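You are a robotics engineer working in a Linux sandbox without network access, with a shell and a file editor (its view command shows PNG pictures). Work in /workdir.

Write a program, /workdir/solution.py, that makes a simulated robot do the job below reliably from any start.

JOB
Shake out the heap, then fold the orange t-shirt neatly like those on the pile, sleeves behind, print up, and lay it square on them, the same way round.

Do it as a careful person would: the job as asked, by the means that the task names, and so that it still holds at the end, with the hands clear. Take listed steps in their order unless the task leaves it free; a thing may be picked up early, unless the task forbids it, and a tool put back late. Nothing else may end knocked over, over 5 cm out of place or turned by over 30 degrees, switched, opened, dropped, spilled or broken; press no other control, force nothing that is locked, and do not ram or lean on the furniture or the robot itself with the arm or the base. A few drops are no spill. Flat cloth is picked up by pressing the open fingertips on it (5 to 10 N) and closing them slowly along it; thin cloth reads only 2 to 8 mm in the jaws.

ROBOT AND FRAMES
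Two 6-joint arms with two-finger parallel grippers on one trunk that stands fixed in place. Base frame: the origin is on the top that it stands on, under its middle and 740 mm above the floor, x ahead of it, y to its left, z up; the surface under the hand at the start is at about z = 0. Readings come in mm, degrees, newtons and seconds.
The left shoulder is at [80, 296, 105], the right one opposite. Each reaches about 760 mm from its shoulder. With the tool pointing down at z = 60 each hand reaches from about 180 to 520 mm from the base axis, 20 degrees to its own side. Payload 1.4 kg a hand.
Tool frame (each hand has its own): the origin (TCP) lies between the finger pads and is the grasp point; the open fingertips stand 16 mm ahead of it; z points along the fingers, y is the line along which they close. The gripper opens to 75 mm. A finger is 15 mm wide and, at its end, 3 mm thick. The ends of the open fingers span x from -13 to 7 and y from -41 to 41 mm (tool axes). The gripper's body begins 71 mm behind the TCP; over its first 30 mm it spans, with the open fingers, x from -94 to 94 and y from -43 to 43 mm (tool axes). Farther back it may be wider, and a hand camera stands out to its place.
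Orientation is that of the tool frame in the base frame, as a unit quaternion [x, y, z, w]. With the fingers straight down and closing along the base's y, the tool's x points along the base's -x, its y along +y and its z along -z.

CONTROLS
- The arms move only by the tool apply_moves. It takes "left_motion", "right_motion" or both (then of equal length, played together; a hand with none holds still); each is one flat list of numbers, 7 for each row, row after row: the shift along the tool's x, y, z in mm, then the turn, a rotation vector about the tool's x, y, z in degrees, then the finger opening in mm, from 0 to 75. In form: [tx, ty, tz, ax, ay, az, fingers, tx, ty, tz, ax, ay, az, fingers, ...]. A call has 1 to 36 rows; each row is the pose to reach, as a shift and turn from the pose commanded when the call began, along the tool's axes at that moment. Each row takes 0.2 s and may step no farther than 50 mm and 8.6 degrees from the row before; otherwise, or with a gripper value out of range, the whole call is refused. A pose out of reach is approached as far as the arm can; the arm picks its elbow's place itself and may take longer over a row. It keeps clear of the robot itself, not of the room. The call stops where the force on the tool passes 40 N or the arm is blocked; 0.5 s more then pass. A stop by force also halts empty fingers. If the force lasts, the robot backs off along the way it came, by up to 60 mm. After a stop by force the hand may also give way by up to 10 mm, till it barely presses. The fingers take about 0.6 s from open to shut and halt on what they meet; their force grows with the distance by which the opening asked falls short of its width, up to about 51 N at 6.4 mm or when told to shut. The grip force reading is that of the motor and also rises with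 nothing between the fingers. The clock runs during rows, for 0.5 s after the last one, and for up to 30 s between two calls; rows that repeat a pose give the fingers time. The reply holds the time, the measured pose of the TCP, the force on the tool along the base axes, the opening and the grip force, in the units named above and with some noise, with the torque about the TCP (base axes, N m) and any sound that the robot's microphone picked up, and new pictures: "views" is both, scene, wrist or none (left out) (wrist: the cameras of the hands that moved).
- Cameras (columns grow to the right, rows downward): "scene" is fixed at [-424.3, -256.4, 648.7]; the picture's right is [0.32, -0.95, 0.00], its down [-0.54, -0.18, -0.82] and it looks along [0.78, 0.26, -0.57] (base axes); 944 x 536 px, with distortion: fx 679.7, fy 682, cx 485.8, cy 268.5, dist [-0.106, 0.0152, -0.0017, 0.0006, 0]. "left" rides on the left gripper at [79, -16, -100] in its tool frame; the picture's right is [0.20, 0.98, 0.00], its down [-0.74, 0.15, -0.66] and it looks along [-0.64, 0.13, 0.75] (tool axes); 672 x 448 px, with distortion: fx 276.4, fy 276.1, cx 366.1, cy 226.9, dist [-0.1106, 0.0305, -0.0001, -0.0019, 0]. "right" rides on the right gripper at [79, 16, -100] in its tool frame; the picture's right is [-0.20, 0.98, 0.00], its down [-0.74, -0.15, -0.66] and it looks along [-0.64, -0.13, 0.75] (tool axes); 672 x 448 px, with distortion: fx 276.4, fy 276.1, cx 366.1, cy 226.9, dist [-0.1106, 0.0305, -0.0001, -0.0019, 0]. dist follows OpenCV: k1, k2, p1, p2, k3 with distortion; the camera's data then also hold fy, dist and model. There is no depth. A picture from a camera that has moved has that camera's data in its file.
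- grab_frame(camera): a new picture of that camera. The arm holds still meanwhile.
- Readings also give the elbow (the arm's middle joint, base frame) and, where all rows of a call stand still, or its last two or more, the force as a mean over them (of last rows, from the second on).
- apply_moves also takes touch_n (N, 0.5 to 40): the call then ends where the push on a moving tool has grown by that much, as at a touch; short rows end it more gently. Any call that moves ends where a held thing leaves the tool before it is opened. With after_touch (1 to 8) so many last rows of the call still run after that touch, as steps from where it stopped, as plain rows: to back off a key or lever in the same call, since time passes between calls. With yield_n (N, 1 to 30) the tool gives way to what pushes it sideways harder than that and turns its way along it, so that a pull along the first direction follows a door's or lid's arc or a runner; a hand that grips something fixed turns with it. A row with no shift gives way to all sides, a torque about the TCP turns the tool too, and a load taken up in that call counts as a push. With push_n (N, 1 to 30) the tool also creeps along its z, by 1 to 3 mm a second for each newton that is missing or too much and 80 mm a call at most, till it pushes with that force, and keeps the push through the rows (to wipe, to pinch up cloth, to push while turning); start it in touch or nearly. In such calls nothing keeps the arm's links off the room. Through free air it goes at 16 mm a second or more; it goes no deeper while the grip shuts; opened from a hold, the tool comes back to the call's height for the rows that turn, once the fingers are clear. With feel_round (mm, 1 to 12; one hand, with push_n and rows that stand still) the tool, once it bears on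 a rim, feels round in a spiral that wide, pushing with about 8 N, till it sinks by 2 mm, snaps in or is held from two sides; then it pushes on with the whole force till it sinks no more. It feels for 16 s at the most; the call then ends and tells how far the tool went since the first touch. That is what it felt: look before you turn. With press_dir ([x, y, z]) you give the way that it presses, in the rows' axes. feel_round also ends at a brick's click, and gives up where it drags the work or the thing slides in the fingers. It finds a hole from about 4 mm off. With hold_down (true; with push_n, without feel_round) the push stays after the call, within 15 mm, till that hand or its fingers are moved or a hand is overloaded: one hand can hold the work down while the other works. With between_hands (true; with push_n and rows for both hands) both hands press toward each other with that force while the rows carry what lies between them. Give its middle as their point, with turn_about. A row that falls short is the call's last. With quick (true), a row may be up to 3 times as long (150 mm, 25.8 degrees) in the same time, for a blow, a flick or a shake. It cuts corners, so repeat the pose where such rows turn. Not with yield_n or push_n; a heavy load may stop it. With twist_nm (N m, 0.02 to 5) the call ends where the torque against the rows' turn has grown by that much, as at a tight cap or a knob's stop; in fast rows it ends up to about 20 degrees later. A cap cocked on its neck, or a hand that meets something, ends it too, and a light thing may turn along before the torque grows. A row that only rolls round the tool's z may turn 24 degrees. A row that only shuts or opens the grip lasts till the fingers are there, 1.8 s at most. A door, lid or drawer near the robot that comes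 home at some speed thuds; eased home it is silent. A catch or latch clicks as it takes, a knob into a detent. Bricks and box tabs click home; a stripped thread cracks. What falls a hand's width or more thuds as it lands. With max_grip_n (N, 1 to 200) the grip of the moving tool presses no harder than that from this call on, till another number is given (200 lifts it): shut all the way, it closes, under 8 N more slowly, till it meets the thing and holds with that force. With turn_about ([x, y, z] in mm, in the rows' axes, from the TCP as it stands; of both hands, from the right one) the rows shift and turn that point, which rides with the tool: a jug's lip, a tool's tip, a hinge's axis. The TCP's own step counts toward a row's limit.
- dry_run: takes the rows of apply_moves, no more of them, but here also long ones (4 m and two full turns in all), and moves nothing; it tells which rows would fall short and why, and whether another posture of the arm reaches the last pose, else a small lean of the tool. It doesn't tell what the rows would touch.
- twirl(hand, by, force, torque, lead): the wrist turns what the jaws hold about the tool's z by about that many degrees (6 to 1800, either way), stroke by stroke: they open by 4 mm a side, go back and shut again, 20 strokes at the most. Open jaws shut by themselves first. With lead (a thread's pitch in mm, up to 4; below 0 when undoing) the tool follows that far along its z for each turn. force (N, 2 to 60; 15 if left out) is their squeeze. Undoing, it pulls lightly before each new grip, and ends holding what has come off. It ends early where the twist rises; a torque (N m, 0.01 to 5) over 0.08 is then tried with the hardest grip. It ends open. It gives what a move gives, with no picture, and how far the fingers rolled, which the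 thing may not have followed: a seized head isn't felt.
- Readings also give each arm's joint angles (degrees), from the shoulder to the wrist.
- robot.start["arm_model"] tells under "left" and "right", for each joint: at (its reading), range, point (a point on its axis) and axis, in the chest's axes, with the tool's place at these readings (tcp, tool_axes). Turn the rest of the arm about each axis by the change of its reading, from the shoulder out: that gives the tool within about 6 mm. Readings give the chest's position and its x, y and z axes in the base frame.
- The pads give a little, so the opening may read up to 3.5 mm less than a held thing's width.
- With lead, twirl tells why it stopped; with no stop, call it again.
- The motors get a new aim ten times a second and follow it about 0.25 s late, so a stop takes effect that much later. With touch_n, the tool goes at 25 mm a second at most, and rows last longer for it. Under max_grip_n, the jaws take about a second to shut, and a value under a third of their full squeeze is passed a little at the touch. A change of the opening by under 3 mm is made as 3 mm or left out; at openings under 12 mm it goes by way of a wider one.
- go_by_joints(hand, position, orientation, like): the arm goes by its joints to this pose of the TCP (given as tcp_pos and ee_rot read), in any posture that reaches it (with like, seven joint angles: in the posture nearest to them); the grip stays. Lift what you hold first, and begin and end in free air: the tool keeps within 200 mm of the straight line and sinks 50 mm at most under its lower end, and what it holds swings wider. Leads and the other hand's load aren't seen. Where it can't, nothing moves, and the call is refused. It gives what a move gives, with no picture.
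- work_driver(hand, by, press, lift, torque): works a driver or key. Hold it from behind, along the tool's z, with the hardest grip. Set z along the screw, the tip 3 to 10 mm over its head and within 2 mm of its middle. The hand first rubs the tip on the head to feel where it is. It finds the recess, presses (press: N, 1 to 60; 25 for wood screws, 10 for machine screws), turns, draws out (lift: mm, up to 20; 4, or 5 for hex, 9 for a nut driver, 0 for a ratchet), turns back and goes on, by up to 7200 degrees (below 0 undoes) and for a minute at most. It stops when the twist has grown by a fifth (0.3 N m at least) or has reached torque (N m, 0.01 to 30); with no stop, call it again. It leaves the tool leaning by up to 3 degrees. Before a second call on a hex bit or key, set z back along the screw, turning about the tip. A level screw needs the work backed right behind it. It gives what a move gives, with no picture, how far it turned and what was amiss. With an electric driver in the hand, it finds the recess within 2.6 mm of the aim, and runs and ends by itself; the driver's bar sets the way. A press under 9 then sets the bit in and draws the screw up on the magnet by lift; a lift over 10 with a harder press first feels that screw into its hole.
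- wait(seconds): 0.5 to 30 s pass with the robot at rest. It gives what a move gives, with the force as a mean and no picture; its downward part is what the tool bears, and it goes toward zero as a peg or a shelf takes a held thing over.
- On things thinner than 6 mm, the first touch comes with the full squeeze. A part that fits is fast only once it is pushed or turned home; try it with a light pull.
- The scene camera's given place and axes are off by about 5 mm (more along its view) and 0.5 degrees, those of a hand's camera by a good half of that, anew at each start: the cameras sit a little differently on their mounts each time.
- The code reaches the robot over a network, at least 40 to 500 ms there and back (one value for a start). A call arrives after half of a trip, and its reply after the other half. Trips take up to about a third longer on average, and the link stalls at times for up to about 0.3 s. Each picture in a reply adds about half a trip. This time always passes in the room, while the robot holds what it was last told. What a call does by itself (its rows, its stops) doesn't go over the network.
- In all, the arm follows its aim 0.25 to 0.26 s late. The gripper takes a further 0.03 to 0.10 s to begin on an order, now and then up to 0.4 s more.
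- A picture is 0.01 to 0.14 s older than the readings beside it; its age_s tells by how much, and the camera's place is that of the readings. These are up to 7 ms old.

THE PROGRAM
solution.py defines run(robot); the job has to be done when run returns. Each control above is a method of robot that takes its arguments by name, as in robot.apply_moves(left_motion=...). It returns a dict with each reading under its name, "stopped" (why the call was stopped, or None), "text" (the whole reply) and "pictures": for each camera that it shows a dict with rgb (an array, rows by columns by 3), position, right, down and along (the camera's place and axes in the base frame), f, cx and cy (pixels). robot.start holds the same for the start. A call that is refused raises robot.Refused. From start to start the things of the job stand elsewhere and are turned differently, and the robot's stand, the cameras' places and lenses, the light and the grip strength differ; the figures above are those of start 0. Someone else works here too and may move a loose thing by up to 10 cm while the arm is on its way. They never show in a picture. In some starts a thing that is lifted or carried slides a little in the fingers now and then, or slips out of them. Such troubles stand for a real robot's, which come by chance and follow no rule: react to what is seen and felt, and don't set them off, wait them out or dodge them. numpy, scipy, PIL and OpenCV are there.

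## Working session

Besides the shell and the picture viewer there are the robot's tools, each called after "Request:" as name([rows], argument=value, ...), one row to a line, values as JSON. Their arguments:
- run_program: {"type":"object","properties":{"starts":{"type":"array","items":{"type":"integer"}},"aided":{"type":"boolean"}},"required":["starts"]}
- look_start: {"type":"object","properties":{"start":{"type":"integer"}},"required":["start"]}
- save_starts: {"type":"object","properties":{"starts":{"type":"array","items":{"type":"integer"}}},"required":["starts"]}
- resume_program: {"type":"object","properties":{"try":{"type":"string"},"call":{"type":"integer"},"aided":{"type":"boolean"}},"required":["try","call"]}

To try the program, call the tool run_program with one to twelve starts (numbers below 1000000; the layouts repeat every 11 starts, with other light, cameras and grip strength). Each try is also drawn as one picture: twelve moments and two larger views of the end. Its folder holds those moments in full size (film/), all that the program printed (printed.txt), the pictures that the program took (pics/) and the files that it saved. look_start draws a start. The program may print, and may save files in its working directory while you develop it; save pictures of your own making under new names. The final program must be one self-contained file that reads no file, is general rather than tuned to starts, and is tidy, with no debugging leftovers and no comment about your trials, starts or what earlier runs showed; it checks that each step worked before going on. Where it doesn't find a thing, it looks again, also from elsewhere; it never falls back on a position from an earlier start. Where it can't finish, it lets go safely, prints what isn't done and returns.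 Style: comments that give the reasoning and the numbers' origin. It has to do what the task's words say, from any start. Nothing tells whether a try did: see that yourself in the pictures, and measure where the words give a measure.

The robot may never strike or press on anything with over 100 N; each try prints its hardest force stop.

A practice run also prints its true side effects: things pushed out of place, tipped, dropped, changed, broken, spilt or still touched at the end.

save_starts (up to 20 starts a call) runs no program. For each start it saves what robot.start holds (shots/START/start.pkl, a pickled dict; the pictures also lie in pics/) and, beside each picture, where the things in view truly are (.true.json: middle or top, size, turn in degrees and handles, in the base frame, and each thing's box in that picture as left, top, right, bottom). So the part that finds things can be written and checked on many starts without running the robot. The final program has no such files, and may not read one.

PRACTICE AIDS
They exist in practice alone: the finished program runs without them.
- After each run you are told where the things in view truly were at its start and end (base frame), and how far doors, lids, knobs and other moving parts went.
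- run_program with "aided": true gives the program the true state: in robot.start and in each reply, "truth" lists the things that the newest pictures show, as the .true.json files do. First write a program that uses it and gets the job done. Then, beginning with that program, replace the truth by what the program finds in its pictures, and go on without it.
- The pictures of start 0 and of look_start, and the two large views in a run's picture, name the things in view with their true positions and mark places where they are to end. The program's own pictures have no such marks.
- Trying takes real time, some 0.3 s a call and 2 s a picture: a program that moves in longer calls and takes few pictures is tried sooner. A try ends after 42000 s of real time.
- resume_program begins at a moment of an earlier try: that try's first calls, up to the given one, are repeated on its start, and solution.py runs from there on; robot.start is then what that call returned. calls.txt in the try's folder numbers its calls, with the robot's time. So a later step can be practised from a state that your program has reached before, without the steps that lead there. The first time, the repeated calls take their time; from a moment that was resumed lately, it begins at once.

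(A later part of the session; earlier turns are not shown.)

```bash
cd /workdir; ls; ls src dev tmp runs | head -150; wc -l src/*.py dev/*.py solution.py
```

```text
__pycache__
dev
pics
runs
shots
solution.py
src
start0
tmp
dev:
common.py
e1.py
e2.py
e3.py
e4.py
e5.py
e6.py
e7.py
e8.py
harness.py
lib0.py
lib1.py
mk.sh
state

runs:
002_start12
003_start0
004_start0
004_start2
004_start5
004_start6
005_start0
005_start2
005_start3
005_start4
005_start5
005_start6
005_start7
005_start8
008_start0
008_start10
008_start11
008_start13
008_start15
008_start2
008_start3
008_start5
008_start6
008_start7
008_start8
008_start9
009_start0
009_start2
009_start3
009_start5
010_start0
010_start10
010_start11
010_start13
010_start15
010_start2
010_start3
010_start5
010_start6
010_start7
010_start8
010_start9
011_start0
011_start2
011_start3
011_start5

src:
a_motion.py
b_vision.py
c_look.py
d_hands.py

tmp:
a.png
b.png
ba.py
ba1.txt
ba2.txt
chroma.py
fake.py
fitm.py
kin.py
log.txt
mont.py
sph.py
t1.py
t10.py
t2.py
t3.py
t4.py
t5.py
t6.py
t7.py
t8.py
t9.py
two.pkl
views.py
vis.py
   305 src/a_motion.py
   213 src/b_vision.py
    87 src/c_look.py
   180 src/d_hands.py
    29 dev/common.py
    16 dev/e1.py
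    36 dev/e2.py
    43 dev/e3.py
    32 dev/e4.py
    19 dev/e5.py
    65 dev/e6.py
    27 dev/e7.py
   121 dev/e8.py
    62 dev/harness.py
    98 dev/lib0.py
    22 dev/lib1.py
   998 solution.py
  2353 total
```

```bash
cd /workdir; cat src/a_motion.py
```

```text
import itertools

import cv2
import numpy as np
from scipy import ndimage
from scipy.spatial.transform import Rotation

HANDS = ("left", "right")
OTHER = {"left": "right", "right": "left"}
SIDE = {"left": 1.0, "right": -1.0}          # sign of the arm's y
JOINTS = [0, 1, 3, 4, 5, 6]                  # the third of the seven readings is a dummy
TIP = np.array([-3.0, 0.0, 16.0])            # middle of the fingertips' ends, tool frame
OPEN = 75.0
ROW_MM, ROW_DEG = 48.0, 8.3                  # just inside a row's limits of 50 mm and 8.6 degrees


class Trouble(Exception):
    """A step did not work; the message says what was seen or felt."""


# ---------------------------------------------------------------- geometry

def unit(v):
    v = np.asarray(v, float)
    return v / (np.linalg.norm(v, axis=-1, keepdims=True) + 1e-12)


def heading(v):
    return float(np.degrees(np.arctan2(v[1], v[0])))


def direction(degrees):
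    return np.array([np.cos(np.radians(degrees)), np.sin(np.radians(degrees))])


def wrap(degrees):
    return (degrees + 180.0) % 360.0 - 180.0


def turn(rotvec_degrees):
    return Rotation.from_rotvec(np.radians(rotvec_degrees)).as_matrix()


def turn_between(a, b):
    """Rotation vector (degrees, in a's axes) that takes orientation a to b."""
    return np.degrees(Rotation.from_matrix(a.T @ b).as_rotvec())


def tool(yaw, lean=0.0):
    """Fingers down, closing square to the heading `yaw` and leaning to point that way."""
    return turn([0, 0, yaw]) @ turn([0, 180.0 - lean, 0])


def xyz(xy, z):
    return np.array([xy[0], xy[1], z], float)


# ---------------------------------------------------------------- one arm

class Room:
    """The bounds of the free space over the table, and the robot's fixed parts as balls."""

    def __init__(self):
        self.far, self.left, self.right = 435.0, 440.0, -420.0      # cautious, until measured
        mast = [[0, 0, 30, 55], [0, 0, 90, 40], [-25, 0, 170, 30], [-50, 0, 250, 30]]
        # Shoulders and foot plates, with the 30 mm that the robot itself keeps from them.
        bases = [[60, side * y, z, r] for side in (1, -1) for y, z, r in ((300, 97, 78), (228, 0, 72), (372, 0, 72))]
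        self.fixed = np.array(mast + bases, float)
        self.caution = 0.0              # more clearance, for a move that is tried again


class Arm:
    """Kinematics of one arm, both as the motors read it and as it truly stands."""

    # Balls that cover the hand, tool frame: x, y, z, radius (from the gripper's stated spans).
    HAND = np.array([[-45, 0, -160, 38], [-45, 0, -115, 40], [-70, 32, -72, 24], [-70, -32, -72, 24],
                     [-15, 25, -62, 26], [-15, -25, -62, 26], [30, 0, -110, 16], [85, 0, -105, 16],
                     [-3, 22, -14, 20], [-3, -22, -14, 20]], float)

    def __init__(self, name, start, room):
        model, chest = start["arm_model"][name], np.array(start["chest position"])
        self.name, self.room = name, room
        self.zero = np.array(model["at"])[JOINTS]
        self.limits = np.array(model["range"])[JOINTS] + [2.0, -2.0]
        axes = unit(np.array(model["axis"])[JOINTS])
        self.cross = np.cross(np.eye(3), axes[:, None])
        self.axes, self.points = axes, np.array(model["point"])[JOINTS] + chest
        self.base = self.points[0, :2]
        self.tcp = np.array(model["tcp"]) + chest
        self.axes0 = Rotation.from_matrix(np.array(model["tool_axes"]).T).as_matrix()
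        _, shoulder, elbow, wrist, motor, _ = self.points
        ahead = axes[4] * np.sign((motor - wrist) @ axes[4])
        hump = 55 * unit(np.cross(wrist - elbow, axes[2]))     # the forearm starts off the elbow's axis
        balls = [(1, shoulder + f * (elbow - shoulder), 40) for f in (0.25, 0.5, 0.75, 1.0)]
        balls += [(2, elbow + f * (wrist - elbow) + (1 - f) * hump, 40) for f in (0, 0.25, 0.5, 0.75, 1)]
        balls += [(3, motor + 25 * ahead, 42)]
        balls += [(5, self.tcp + self.axes0 @ b[:3], b[3]) for b in self.HAND]
        self.link, self.centres, self.radii = (np.array(v) for v in zip(*balls))
        # What the calibration finds: joint offsets, a shift, and how the camera sits on its mount.
        self.offset, self.shift = np.zeros(6), np.zeros(3)
        self.mount_turn, self.mount_shift = np.zeros(3), np.zeros(3)
        lens = start["pictures"][name]
        place, axes_now = np.array(start[name + "_tcp_pos"]), Rotation.from_quat(start[name + "_ee_rot"]).as_matrix()
        self.lens_at = axes_now.T @ (lens["position"] - place)
        self.lens_axes = axes_now.T @ np.stack([lens["right"], lens["down"], lens["along"]], 1)
        self.q, self.grip = self.zero.copy(), OPEN         # as commanded
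        self.commanded = (place, axes_now)

    def links(self, q):
        """Each link's turn and shift away from the start posture, for rows of joint readings."""
        angle = np.radians(np.atleast_2d(q) - self.zero)[..., None, None]
        own = np.eye(3) + np.sin(angle) * self.cross + (1 - np.cos(angle)) * (self.cross @ self.cross)
        slip = self.points - (own @ self.points[..., None])[..., 0]
        turns, shifts = [own[:, 0]], [slip[:, 0]]
        for i in range(1, 6):
            shifts.append(shifts[-1] + (turns[-1] @ slip[:, i, :, None])[..., 0])
            turns.append(turns[-1] @ own[:, i])
        return np.stack(turns, 1), np.stack(shifts, 1)

    def read_pose(self, q, shift=0.0):
        """TCP, tool axes and the balls' centres, where the robot believes them to be."""
        turns, shifts = self.links(q)
        shifts = shifts + shift
        balls = (turns[:, self.link] @ self.centres[..., None])[..., 0] + shifts[:, self.link]
        return turns[:, 5] @ self.tcp + shifts[:, 5], turns[:, 5] @ self.axes0, balls

    def true_pose(self, q):
        return self.read_pose(q + self.offset, self.shift)

    def tip(self, q=None):
        tcp, axes, _ = self.true_pose(self.q if q is None else q)
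        return tcp[0] + axes[0] @ TIP

    def orientation(self, q=None):
        return self.true_pose(self.q if q is None else q)[1][0]

    def lens(self, tcp, axes):
        return tcp + axes @ (self.lens_at + self.mount_shift), axes @ turn(self.mount_turn) @ self.lens_axes

    def balls(self, q=None):
        return np.c_[self.true_pose(self.q if q is None else q)[2][0], self.radii]

    def crowding(self, q, balls, read, others):
        """By how many mm (or degrees) each clearance is missed.

        The room meets the true `balls`; the robot guards itself by those it has `read`, and `others`."""
        room, r, n = self.room, self.radii, len(balls)
        hand, hand_r = read[:, -len(self.HAND):], self.HAND[:, 3]
        # The elbow swings out behind the table, where a wall may have ledges: it gets 45 mm to the sides.
        gaps = [room.far - 12 - r - balls[..., 0], room.left - 45 - r - balls[..., 1],
                balls[..., 1] - r - 45 - room.right, (balls[..., 2] - r - 4)[:, :-2],
                2 * (q - self.limits[:, 0]), 2 * (self.limits[:, 1] - q)]
        # The margins are those at which dry_run stops objecting, plus a few millimetres.
        for mine, mine_r, theirs, their_r, margin in (
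                (read[:, 4:], r[4:], others, r, 31),
                (hand, hand_r, room.fixed[None, :, :3], room.fixed[:, 3], 14),
                (hand, hand_r, read[:, :4], r[:4], 22)):
            apart = np.linalg.norm(mine[:, :, None] - theirs[:, None], axis=-1)
            gaps.append((apart - mine_r[:, None] - their_r - margin - room.caution).min(2).reshape(n, -1))
        return np.maximum(-np.hstack(gaps), 0)


def reach(tip, axes, firm=(0.6, 0.2, 0.4), exact=3.0):
    """Task: the fingertips at `tip`. The orientation gives way, most easily about the closing line."""
    def task(tcp, now):
        return np.hstack([exact * (tcp + now @ TIP - tip), turn_between(axes, now) * firm])
    return task


# ---------------------------------------------------------------- both arms

class Mover:
    """Plans paths in joint space and plays them as rows."""

    def __init__(self, robot):
        self.robot, self.reply, self.room = robot, robot.start, Room()
        self.arms = {h: Arm(h, robot.start, self.room) for h in HANDS}
        self.adrift = set(HANDS)
        self.anchor()

    def joints(self, h):
        return np.array(self.reply[h + "_joint angles"])[JOINTS]

    def take_reading(self, h):
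        self.arms[h].q = self.joints(h)
        self.arms[h].commanded = (np.array(self.reply[h + "_tcp_pos"]), Rotation.from_quat(self.reply[h + "_ee_rot"]).as_matrix())

    def anchor(self):
        """Rows count from the commanded pose, which can't be read: where it is in doubt, command the present one."""
        for h in sorted(self.adrift):
            self.take_reading(h)
            try:
                self.reply = self.robot.go_by_joints(hand=h, position=list(self.reply[h + "_tcp_pos"]),
                                                     orientation=list(self.reply[h + "_ee_rot"]),
                                                     like=list(self.reply[h + "_joint angles"]))
                self.adrift.remove(h)
            except self.robot.Refused:
                pass            # the measured pose is then the best guess, good to some millimetres

    def solve(self, tasks, near, steps=40):
        """Postures near `near` that best meet each hand's task(tcp, axes) = 0 and keep their clearances.

        A hand without a task stays as it is. Returns the postures and the cost that remains."""
        hands, n = list(tasks), 6 * len(tasks)
        probe = np.vstack([np.zeros(n), 0.02 * np.eye(n)])
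        still = {h: self.arms[h].read_pose(near[h])[2] for h in HANDS if h not in tasks}
        q, best, damping = np.concatenate([near[h] for h in hands]), None, 0.02
        for _ in range(steps):
            tried = dict(zip(hands, np.split(q + probe, len(hands), 1)))
            poses = {h: self.arms[h].true_pose(tried[h]) for h in hands}
            read = {**still, **{h: self.arms[h].read_pose(tried[h])[2] for h in hands}}
            miss = np.hstack([tasks[h](*poses[h][:2]) for h in hands]
                             + [3 * self.arms[h].crowding(tried[h], poses[h][2], read[h], read[OTHER[h]]) for h in hands])
            cost = miss[0] @ miss[0]
            if best is None or cost < best[1]:
                settled = best is not None and best[1] - cost < 1e-3 * cost + 0.01
                best, damping = (q, cost, miss), damping / 3
                if settled:
                    break
            else:
                damping = 6 * damping + 0.05
            slope = (best[2][1:] - best[2][0]) / 0.02
            step = np.linalg.solve(slope @ slope.T + damping * np.eye(n), -slope @ best[2][0])
            q = best[0] + step * min(1.0, 25.0 / (np.abs(step).max() + 1e-9))
        return {**near, **dict(zip(hands, np.split(best[0], len(hands))))}, best[1]

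    def postures(self, aims, near):
        """Postures for {hand: (tip, axes)}."""
        return self.solve({h: reach(*aim) for h, aim in aims.items()}, near)[0]

    def stretch_of(self, h, a, b):
        """The share of one row's limit that the step between two postures takes."""
        tcp, axes, _ = self.arms[h].read_pose(np.array([a, b]))
        return max(np.linalg.norm(tcp[1] - tcp[0]) / ROW_MM, np.linalg.norm(turn_between(*axes)) / ROW_DEG)

    def leg(self, a, b, hands, straight, pace, rows):
        """Postures, one a row, from a to b; the fingertips go straight, or as the joints take them."""
        def blend(f):
            return {h: a[h] + f * (b[h] - a[h]) for h in HANDS}

        quarters = [blend(f) for f in np.linspace(0, 1, 5)]
        length = max(sum(self.stretch_of(h, u[h], v[h]) for u, v in zip(quarters, quarters[1:])) for h in hands)
        n = max(rows, int(np.ceil(1.05 * length / pace)))
        path = [a]
        for k in range(1, n):
            f, guide, tasks = k / n, blend(k / n), {}
            for h in hands:
                arm = self.arms[h]
                tip = (1 - f) * arm.tip(a[h]) + f * arm.tip(b[h]) if straight else arm.tip(guide[h])
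                tasks[h] = reach(tip, arm.orientation(guide[h]), (0.5, 0.5, 0.5), 3.0 if straight else 0.3)
            path.append(self.solve(tasks, {h: path[-1][h] + (b[h] - a[h]) / n for h in HANDS}, 8)[0])
        return path[1:] + [b]

    def move(self, *steps, pace=1.0, **options):
        """Plays steps in one go. A step holds for each moving hand (tip, axes) or a joint posture.

        It may also hold "grip" (one opening, or one a hand), "rows" (at least so many) and "pace"
        (share of the greatest speed). Returns None, or why the robot stopped short."""
        hands = [h for h in HANDS if any(h in s or h in np.atleast_1d(s.get("hold", ())) for s in steps)]
        q = {h: self.arms[h].q for h in HANDS}
        grip = {h: self.arms[h].grip for h in HANDS}
        limit = 3.0 if options.get("quick") else 1.0
        rows = []
        for step in steps:
            aims = {h: step[h] for h in hands if isinstance(step.get(h), tuple)}
            given = {h: np.asarray(step[h], float) for h in hands if h in step and h not in aims}
            goal = self.postures(aims, {**q, **given}) if aims else {**q, **given}
            path = self.leg(q, goal, hands, step.get("straight", not given), limit * step.get("pace", pace),
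                            step.get("rows", 1))
            want = step.get("grip", {})
            want = {**grip, **(want if isinstance(want, dict) else dict.fromkeys(hands, want))}
            for k, there in enumerate(path, 1):
                parts = int(max(self.stretch_of(h, q[h], there[h]) for h in hands) / limit) + 1
                for part in range(1, parts + 1):
                    f = (k - 1 + part / parts) / len(path)
                    rows.append({h: (q[h] + part / parts * (there[h] - q[h]), grip[h] + f * (want[h] - grip[h]))
                                 for h in hands})
                q = there
            grip = want
        for first in range(0, len(rows), 36):
            why = self.play(rows[first:first + 36], options)
            if why:
                return why
        return None

    def play(self, rows, options):
        motions, poses = {}, {}
        for h in rows[0]:
            place, axes = self.arms[h].commanded
            poses[h] = self.arms[h].read_pose(np.array([row[h][0] for row in rows]))
            table = np.c_[(poses[h][0] - place) @ axes, turn_between(axes, poses[h][1]), [row[h][1] for row in rows]]
            motions[h + "_motion"] = table.ravel().tolist()
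        self.reply = self.robot.apply_moves(**motions, **options)
        why = self.reply["stopped"] or ("out of reach" if "out of reach" in self.reply["text"] else None)
        for h in rows[0]:
            arm = self.arms[h]
            arm.q, arm.grip = rows[-1][h]
            arm.commanded = (poses[h][0][-1], poses[h][1][-1])
            if why:
                # The command was cut off near where the hand stands; the next anchor makes that exact.
                self.take_reading(h)
                self.adrift.add(h)
                if arm.grip > 0 or self.reply[h + "_opening"] > 15:
                    arm.grip = float(np.clip(self.reply[h + "_opening"], 0, OPEN))
        return why
```

```bash
cd /workdir; cat src/b_vision.py src/c_look.py
```

```text
# ---------------------------------------------------------------- pictures

class Picture:
    """A picture with its lens and the camera's best known place."""

    def __init__(self, data, hand=None, q=None):
        self.rgb, self.hand, self.q = data["rgb"], hand, q
        self.matrix = np.array([[data["f"], 0, data["cx"]], [0, data.get("fy", data["f"]), data["cy"]], [0, 0, 1.0]])
        self.dist = np.array(data.get("dist", np.zeros(5)), float)
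        self.place = np.array(data["position"], float)
        self.axes = np.stack([data["right"], data["down"], data["along"]], 1).astype(float)
        self.free, self.wood = None, None

    def project(self, points):
        d = (np.asarray(points, float) - self.place) @ self.axes
        x, y = (d[..., i] / np.maximum(d[..., 2], 1.0) for i in (0, 1))
        k1, k2, p1, p2, k3 = self.dist
        r2 = x * x + y * y
        k = 1 + r2 * (k1 + r2 * (k2 + r2 * k3))
        uv = np.stack([x * k + 2 * p1 * x * y + p2 * (r2 + 2 * x * x), y * k + p1 * (r2 + 2 * y * y) + 2 * p2 * x * y], -1)
        uv = uv * self.matrix.diagonal()[:2] + self.matrix[:2, 2]
        return np.where(((d[..., 2] > 1) & (r2 < 3.5))[..., None], uv, -1000.0).astype(np.float32)

    def sample(self, image, points, outside=0):
        uv = self.project(points)
        return cv2.remap(image, uv[..., 0], uv[..., 1], cv2.INTER_LINEAR, borderValue=(outside,) * 4)

    def logs(self):
        return np.log(cv2.GaussianBlur(self.rgb.astype(np.float32), (0, 0), 0.7) + 4)


class Grid:
    """A map of part of the table: rows run against x and columns against y."""

    def __init__(self, x, y, cell):
        self.cell, self.corner = cell, np.array([x[1], y[1]], float)
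        self.xy = np.stack(np.meshgrid(np.arange(x[1], x[0], -cell), np.arange(y[1], y[0], -cell), indexing="ij"), -1)

    def at(self, z):
        return np.dstack([self.xy, np.full(self.xy.shape[:2], float(z))])

    def to_xy(self, row_col):
        return self.corner - self.cell * np.asarray(row_col, float)

    def to_cell(self, xy):
        return (self.corner - np.asarray(xy, float)) / self.cell

    def read(self, image, xy):
        cells = self.to_cell(xy)
        return ndimage.map_coordinates(np.asarray(image, np.float32), [cells[..., 0], cells[..., 1]], order=1, mode="nearest")


def blur(image, sigma, weight=None):
    if weight is None:
        return cv2.GaussianBlur(np.asarray(image, np.float32), (0, 0), sigma)
    return blur(image * weight, sigma) / (blur(weight, sigma) + 1e-4)


def disc(radius):
    return cv2.getStructuringElement(cv2.MORPH_ELLIPSE, (2 * int(radius) + 1,) * 2)


def morph(mask, operation, radius):
    return cv2.morphologyEx(mask.astype(np.uint8), operation, disc(radius)) > 0


def chroma(logs):
    """log(R/G) and log(G/B): shade drops out, and a colour cast only shifts them."""
    return logs[..., :2] - logs[..., 1:]


# The open gripper as the left hand's camera sees it, in focal lengths from the picture's centre.
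# The right camera sees its mirror image.
OWN_GRIPPER = np.array([[-0.28, -0.21], [-0.88, 0.27], [-0.70, 0.58], [-0.52, 0.85], [0.52, 0.85], [0.77, 0.54],
                        [0.50, 0.11], [0.28, -0.11], [0.22, 0.41], [0.05, 0.41], [0.0, 0.48], [-0.42, 0.47]])


def unhidden(picture, balls):
    """Which pixels are not covered by the camera's own gripper or by the given balls."""
    free = np.ones(picture.rgb.shape[:2], np.uint8)
    if picture.hand:
        outline = OWN_GRIPPER * [SIDE[picture.hand], 1] * picture.matrix[0, 0] + picture.matrix[:2, 2]
        cv2.fillPoly(free, [outline.astype(np.int32)], 0)
        free = cv2.erode(free, disc(8))
    for ball in balls:
        sight = unit(ball[:3] - picture.place)
        across = unit(np.cross(sight, [0.3, 0.2, 1.0]))
        ring = np.array([direction(a) for a in range(0, 360, 30)]) @ [across, np.cross(sight, across)]
        uv = picture.project(ball[:3] + 1.1 * ball[3] * ring)
        if (uv[:, 0] > -999).sum() > 2:
            cv2.fillConvexPoly(free, cv2.convexHull(uv[uv[:, 0] > -999].astype(np.int32)), 0)
    free[:2], free[-2:], free[:, :2], free[:, -2:] = 0, 0, 0, 0
    return cv2.erode(free, disc(4))


def wood_colour(picture):
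    """The chroma of the bare table in this picture: the commonest one where the table should be."""
    if picture.wood is None:
        points = Grid((100, 420), (-420, 420), 5.0).at(0)
        seen = picture.sample(picture.free, points) > 0
        colours = picture.sample(chroma(picture.logs()), points)[seen]
        counts, a, b = np.histogram2d(*colours.T, bins=75, range=[[-0.4, 1.1]] * 2)
        i, j = np.unravel_index(blur(counts, 1.2).argmax(), counts.shape)
        picture.wood = np.array([a[i], b[j]], np.float32) + 0.01
    return picture.wood


def bare_wood(picture, grid):
    """Log brightness of the table from above, and where bare wood is seen."""
    points = grid.at(0)
    logs = picture.sample(picture.logs(), points)
    off = np.abs(blur(chroma(logs), 1.5) - wood_colour(picture))
    bare = (picture.sample(picture.free, points) > 0) & (off[..., 0] < 0.08) & (off[..., 1] < 0.11)
    return logs.mean(-1), bare & (logs[..., 0] < np.log(252))


# ---------------------------------------------------------------- calibration

def grain(picture, grid):
    """The wood's grain and marks from above, evened out in contrast so that shadows drop out."""
    shade, bare = bare_wood(picture, grid)
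    steep = picture.place[2] / np.linalg.norm(grid.at(0) - picture.place, axis=-1) > 0.42
    bare = morph(morph(bare & steep, cv2.MORPH_CLOSE, 1), cv2.MORPH_ERODE, 2).astype(np.float32)
    detail = blur(shade, 1.0, bare) - blur(shade, 3.5, bare)
    return bare * detail / np.sqrt(blur(detail ** 2, 8, bare) + 1e-5), cv2.blur(bare, (49, 49))


def match_grain(first, second, grid, search, tolerance):
    """Pairs of table points that show the same patch of grain in two pictures."""
    (a, a_share), (b, b_share), half = first, second, 24
    b = cv2.copyMakeBorder(b, *[search] * 4, cv2.BORDER_CONSTANT)
    pairs = []
    for i in range(half, a.shape[0] - half, half):
        for j in range(half, a.shape[1] - half, half):
            if a_share[i, j] < 0.7 or b_share[i, j] < 0.6:
                continue
            fit = cv2.matchTemplate(b[i - half:i + half + 1 + 2 * search, j - half:j + half + 1 + 2 * search],
                                    a[i - half:i + half + 1, j - half:j + half + 1], cv2.TM_CCORR_NORMED)
            _, top, _, (x, y) = cv2.minMaxLoc(fit)
            if top > 0.4 and 0 < x < 2 * search and 0 < y < 2 * search:
                dy, dx = ((q - p) / (2 * (2 * top - p - q) + 1e-9)
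                          for p, q in ((fit[y - 1, x], fit[y + 1, x]), (fit[y, x - 1], fit[y, x + 1])))
                pairs.append(grid.to_xy([[i, j], [i + y + dy - search, j + x + dx - search]]))
    if len(pairs) < 6:
        return np.zeros((0, 2, 2))
    pairs = np.array(pairs)
    _, agree = cv2.estimateAffine2D(pairs[:, 0].copy(), pairs[:, 1].copy(), ransacReprojThreshold=tolerance)
    return pairs[agree.ravel() > 0] if agree is not None and agree.sum() >= 6 else pairs[:0]


def camera_slopes(arm, q):
    """How a hand camera's turn (degrees) and place (mm) follow the arm's 15 unknown errors."""
    turns, shifts = arm.links(np.array([q, arm.zero]))
    axes = (turns @ arm.axes[..., None])[..., 0]
    points = (turns @ arm.points[..., None])[..., 0] + shifts
    tcp, tool_axes, _ = arm.read_pose(np.array([q, arm.zero]))
    # The errors are taken about the start posture, where the TCP is right to a few millimetres.
    home = np.radians(np.cross(axes[1], tcp[1] - points[1])).T
    swing = np.radians(np.cross(axes[0], arm.lens(tcp[0], tool_axes[0])[0] - points[0])).T
    none = np.zeros((3, 3))
    return np.block([[axes[0].T, none, tool_axes[0], none], [swing - home, np.eye(3), none, tool_axes[0]]]), home


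def calibrate(pictures, arms):
    """Finds the arms' and cameras' errors that make all pictures agree about the table's grain.

    The hands stand 2 to 6 degrees from their readings, which is centimetres on the table. Nearly
    all of it acts as fixed offsets of the wrist's joints. Returns the number of matched patches."""
    n, grid = len(pictures), Grid((-50, 450), (-640, 640), 1.5)
    spread = np.r_[0.4, 0.4, 0.5, 2.0, 2.0, 2.5, [2.5] * 3, [0.3] * 3, [2.2] * 3]
    slopes, own = np.zeros((n, 6, 2, 15)), np.tile([0.5] * 3 + [6.0] * 3, (n, 1))      # scene camera, as stated
    for i, p in enumerate(pictures):
        if p.hand:
            slopes[i, :, HANDS.index(p.hand)] = camera_slopes(arms[p.hand], p.q)[0]
            own[i] = [0.25] * 3 + [1.0] * 3            # play in the joints, different in each picture
    slopes, prior = slopes.reshape(6 * n, 30), np.tile(spread, 2) ** 2
    stiffness = np.linalg.inv(slopes * prior @ slopes.T + np.diag(own.ravel() ** 2))
    places, axes = np.array([p.place for p in pictures]), np.array([p.axes for p in pictures])
    errors, count = np.zeros((n, 6)), 0

    def on_table(errors, which, rays):
        origin, ray = (places + errors[:, 3:])[which], ((turn(errors[:, :3]) @ axes)[which] @ rays[..., None])[..., 0]
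        return origin[:, :2] - ray[:, :2] * (origin[:, 2] / ray[:, 2])[:, None]

    for search, scale in ((30, 6.0), (8, 1.5)):          # coarse, then fine: cells to search, mm to tolerate
        grains = [grain(p, grid) for p in pictures]
        found = [(i, j, match_grain(grains[i], grains[j], grid, search, 2 * scale)) for i in range(n) for j in range(i)]
        which = np.concatenate([np.tile([i, j], (len(m), 1)) for i, j, m in found])
        spots, count = np.concatenate([m for _, _, m in found]), len(which)
        if count == 0:
            break
        sight = np.dstack([spots, np.zeros((count, 2))]) - np.array([p.place for p in pictures])[which]
        rays = (sight[:, :, None] @ np.array([p.axes for p in pictures])[which])[:, :, 0]
        for _ in range(8):
            hits = [on_table(errors, which[:, s], rays[:, s]) for s in (0, 1)]
            miss, slope = hits[0] - hits[1], np.zeros((count, 2, n, 6))
            for k, nudge in enumerate(0.01 * np.eye(6)):
                for s, sign in ((0, 100), (1, -100)):
                    slope[np.arange(count), :, which[:, s], k] = sign * (on_table(errors + nudge, which[:, s], rays[:, s]) - hits[s])
            # Neighbouring patches overlap and err together, so each counts as if good to 3 mm only.
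            weight = np.repeat(1 / (1 + (miss ** 2).sum(1) / scale ** 2) / 9, 2)
            slope = slope.reshape(2 * count, 6 * n)
            errors -= np.linalg.solve(slope.T * weight @ slope + stiffness,
                                      slope.T @ (weight * miss.ravel()) + stiffness @ errors.ravel()).reshape(n, 6)
        for p, place, frame, error in zip(pictures, places, axes, errors):
            p.place, p.axes = place + error[3:], turn(error[:3]) @ frame
    for h, found in zip(HANDS, (prior * (slopes.T @ stiffness @ errors.ravel())).reshape(2, 15)):
        arm = arms[h]
        arm.shift = found[6:9] - camera_slopes(arm, arm.zero)[1] @ found[:6]
        arm.offset, arm.mount_turn, arm.mount_shift = found[:6], found[9:12], found[12:]
    return count


# ---------------------------------------------------------------- the shirt from above

TABLE = Grid((-40, 470), (-480, 480), 2.0)

# The shirt's top edge from shoulder to shoulder, measured on it lying flat: mm along and across.
YOKE = np.array([[np.interp(abs(b), [0, 30, 50, 58, 115], [-15, -11, 0, -8, -38]), b] for b in range(-105, 106, 7)])


def biggest(mask):
    labels, count = ndimage.label(mask)
    return labels == 1 + np.bincount(labels.ravel())[1:].argmax() if count else mask


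class Sight:
    """The shirt's outline on the table, put together from several pictures."""

    def __init__(self, pictures, room, z=3.0, grid=TABLE):
        self.grid, self.pictures, points = grid, pictures, grid.at(z)
        x, y = grid.xy[..., 0], grid.xy[..., 1]
        orange, weights = [], []
        for p in pictures:
            logs = p.sample(p.logs(), points)
            tint = blur(chroma(logs), 0.7) - wood_colour(p)
            # The cloth is redder than the wood by 0.35 in log(R/G); the robot is greyer than the wood.
            grey = morph(tint.sum(-1) < -0.22, cv2.MORPH_OPEN, 2)
            known = (p.sample(p.free, points) > 0) & ~morph(grey, cv2.MORPH_DILATE, 1)
            orange.append(np.where(known, tint[..., 0] / 0.35, np.nan))
            weights.append(known * (p.place[2] / np.linalg.norm(points - p.place, axis=-1)) ** 4)
        self.known = np.sum(weights, 0) > 0
        # Raised cloth hides table behind it, so a spot is cloth only if no camera sees wood there.
        score = np.fmin.reduce(orange)
        nearest = ndimage.distance_transform_edt(~self.known, return_distances=False, return_indices=True)
        on_table = (x < room.far + 5) & (y < room.left + 15) & (y > room.right - 15)
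        cloth = morph((score[tuple(nearest)] > 0.5) & on_table, cv2.MORPH_OPEN, 1)
        self.mask = ndimage.binary_fill_holes(biggest(morph(cloth, cv2.MORPH_CLOSE, 2)))
        self.pale = self.mask & self.known & ~cloth
        self.area = self.mask.sum() * grid.cell ** 2
        if self.area < 4000:
            raise Trouble("the orange shirt is not to be seen on the table")
        self.centre = grid.xy[self.mask].mean(0)
        contour = max(cv2.findContours(self.mask.astype(np.uint8), cv2.RETR_EXTERNAL, cv2.CHAIN_APPROX_NONE)[0], key=len)
        self.outline = grid.to_xy(contour[:, 0, ::-1])
        self.unseen = 1 - self.known[contour[:, 0, 1], contour[:, 0, 0]].mean()
        self.depth = grid.cell * (ndimage.distance_transform_edt(self.mask) - ndimage.distance_transform_edt(~self.mask))

    def inward(self, point, radius=35.0):
        """The way into the cloth from a point on its outline."""
        near = self.mask & (np.linalg.norm(self.grid.xy - point, axis=-1) < radius)
        return unit(self.grid.xy[near].mean(0) - point) if near.any() else unit(self.centre - point)

    def ends(self):
        """The two points of the outline that lie farthest apart, the one to the left first."""
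        some = self.outline[::2]
        i, j = np.unravel_index(np.linalg.norm(some[:, None] - some, axis=-1).argmax(), (len(some),) * 2)
        return (some[i], some[j]) if some[i][1] > some[j][1] else (some[j], some[i])

    def border(self, inside, way):
        """Where the cloth ends, going from a point on it in this direction."""
        ray = inside + np.arange(0, 400.0)[:, None] * way
        return ray[np.argmax(self.grid.read(self.depth, ray) < 0)]

    def yoke(self, toward):
        """The middle between the collar's tips, the way that the collar points, and the misfit in mm."""
        top = self.outline[(self.outline @ toward).argmax()]
        best = np.array([*top, heading(toward)])
        for reach_mm, reach_deg in ((72, 24), (8, 4)):
            poses = best + np.array(list(itertools.product(*[np.linspace(-r, r, n) for r, n in (
                (reach_mm, 25), (reach_mm, 25), (reach_deg, 9))])))
            along = direction(poses[:, 2]).T[:, None]
            points = poses[:, None, :2] + YOKE[:, :1] * along + YOKE[:, 1:] * along[..., ::-1] * [-1, 1]
            misfit = np.minimum(np.abs(self.grid.read(self.depth, points)), 12).mean(1)
            best = poses[misfit.argmin()]
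        return best[:2], direction(best[2]), misfit.min()


def measure_room(pictures, room):
    """Sets the room's bounds where the bare wood ends."""
    grid = Grid((100, 560), (-820, 820), 4.0)
    wood = np.any([morph(bare_wood(p, grid)[1], cv2.MORPH_OPEN, 2) for p in pictures], 0)
    wood = biggest(morph(wood, cv2.MORPH_CLOSE, 2))
    x, y = (np.where(wood, grid.xy[..., i], np.nan) for i in (0, 1))
    columns, rows = wood.sum(0) > 20, wood.sum(1) > 60
    room.far = float(np.percentile(np.nanmax(x[:, columns], 0), 60))
    room.left = float(np.percentile(np.nanmax(y[rows], 1), 70))
    room.right = float(np.percentile(np.nanmin(y[rows], 1), 30))
```

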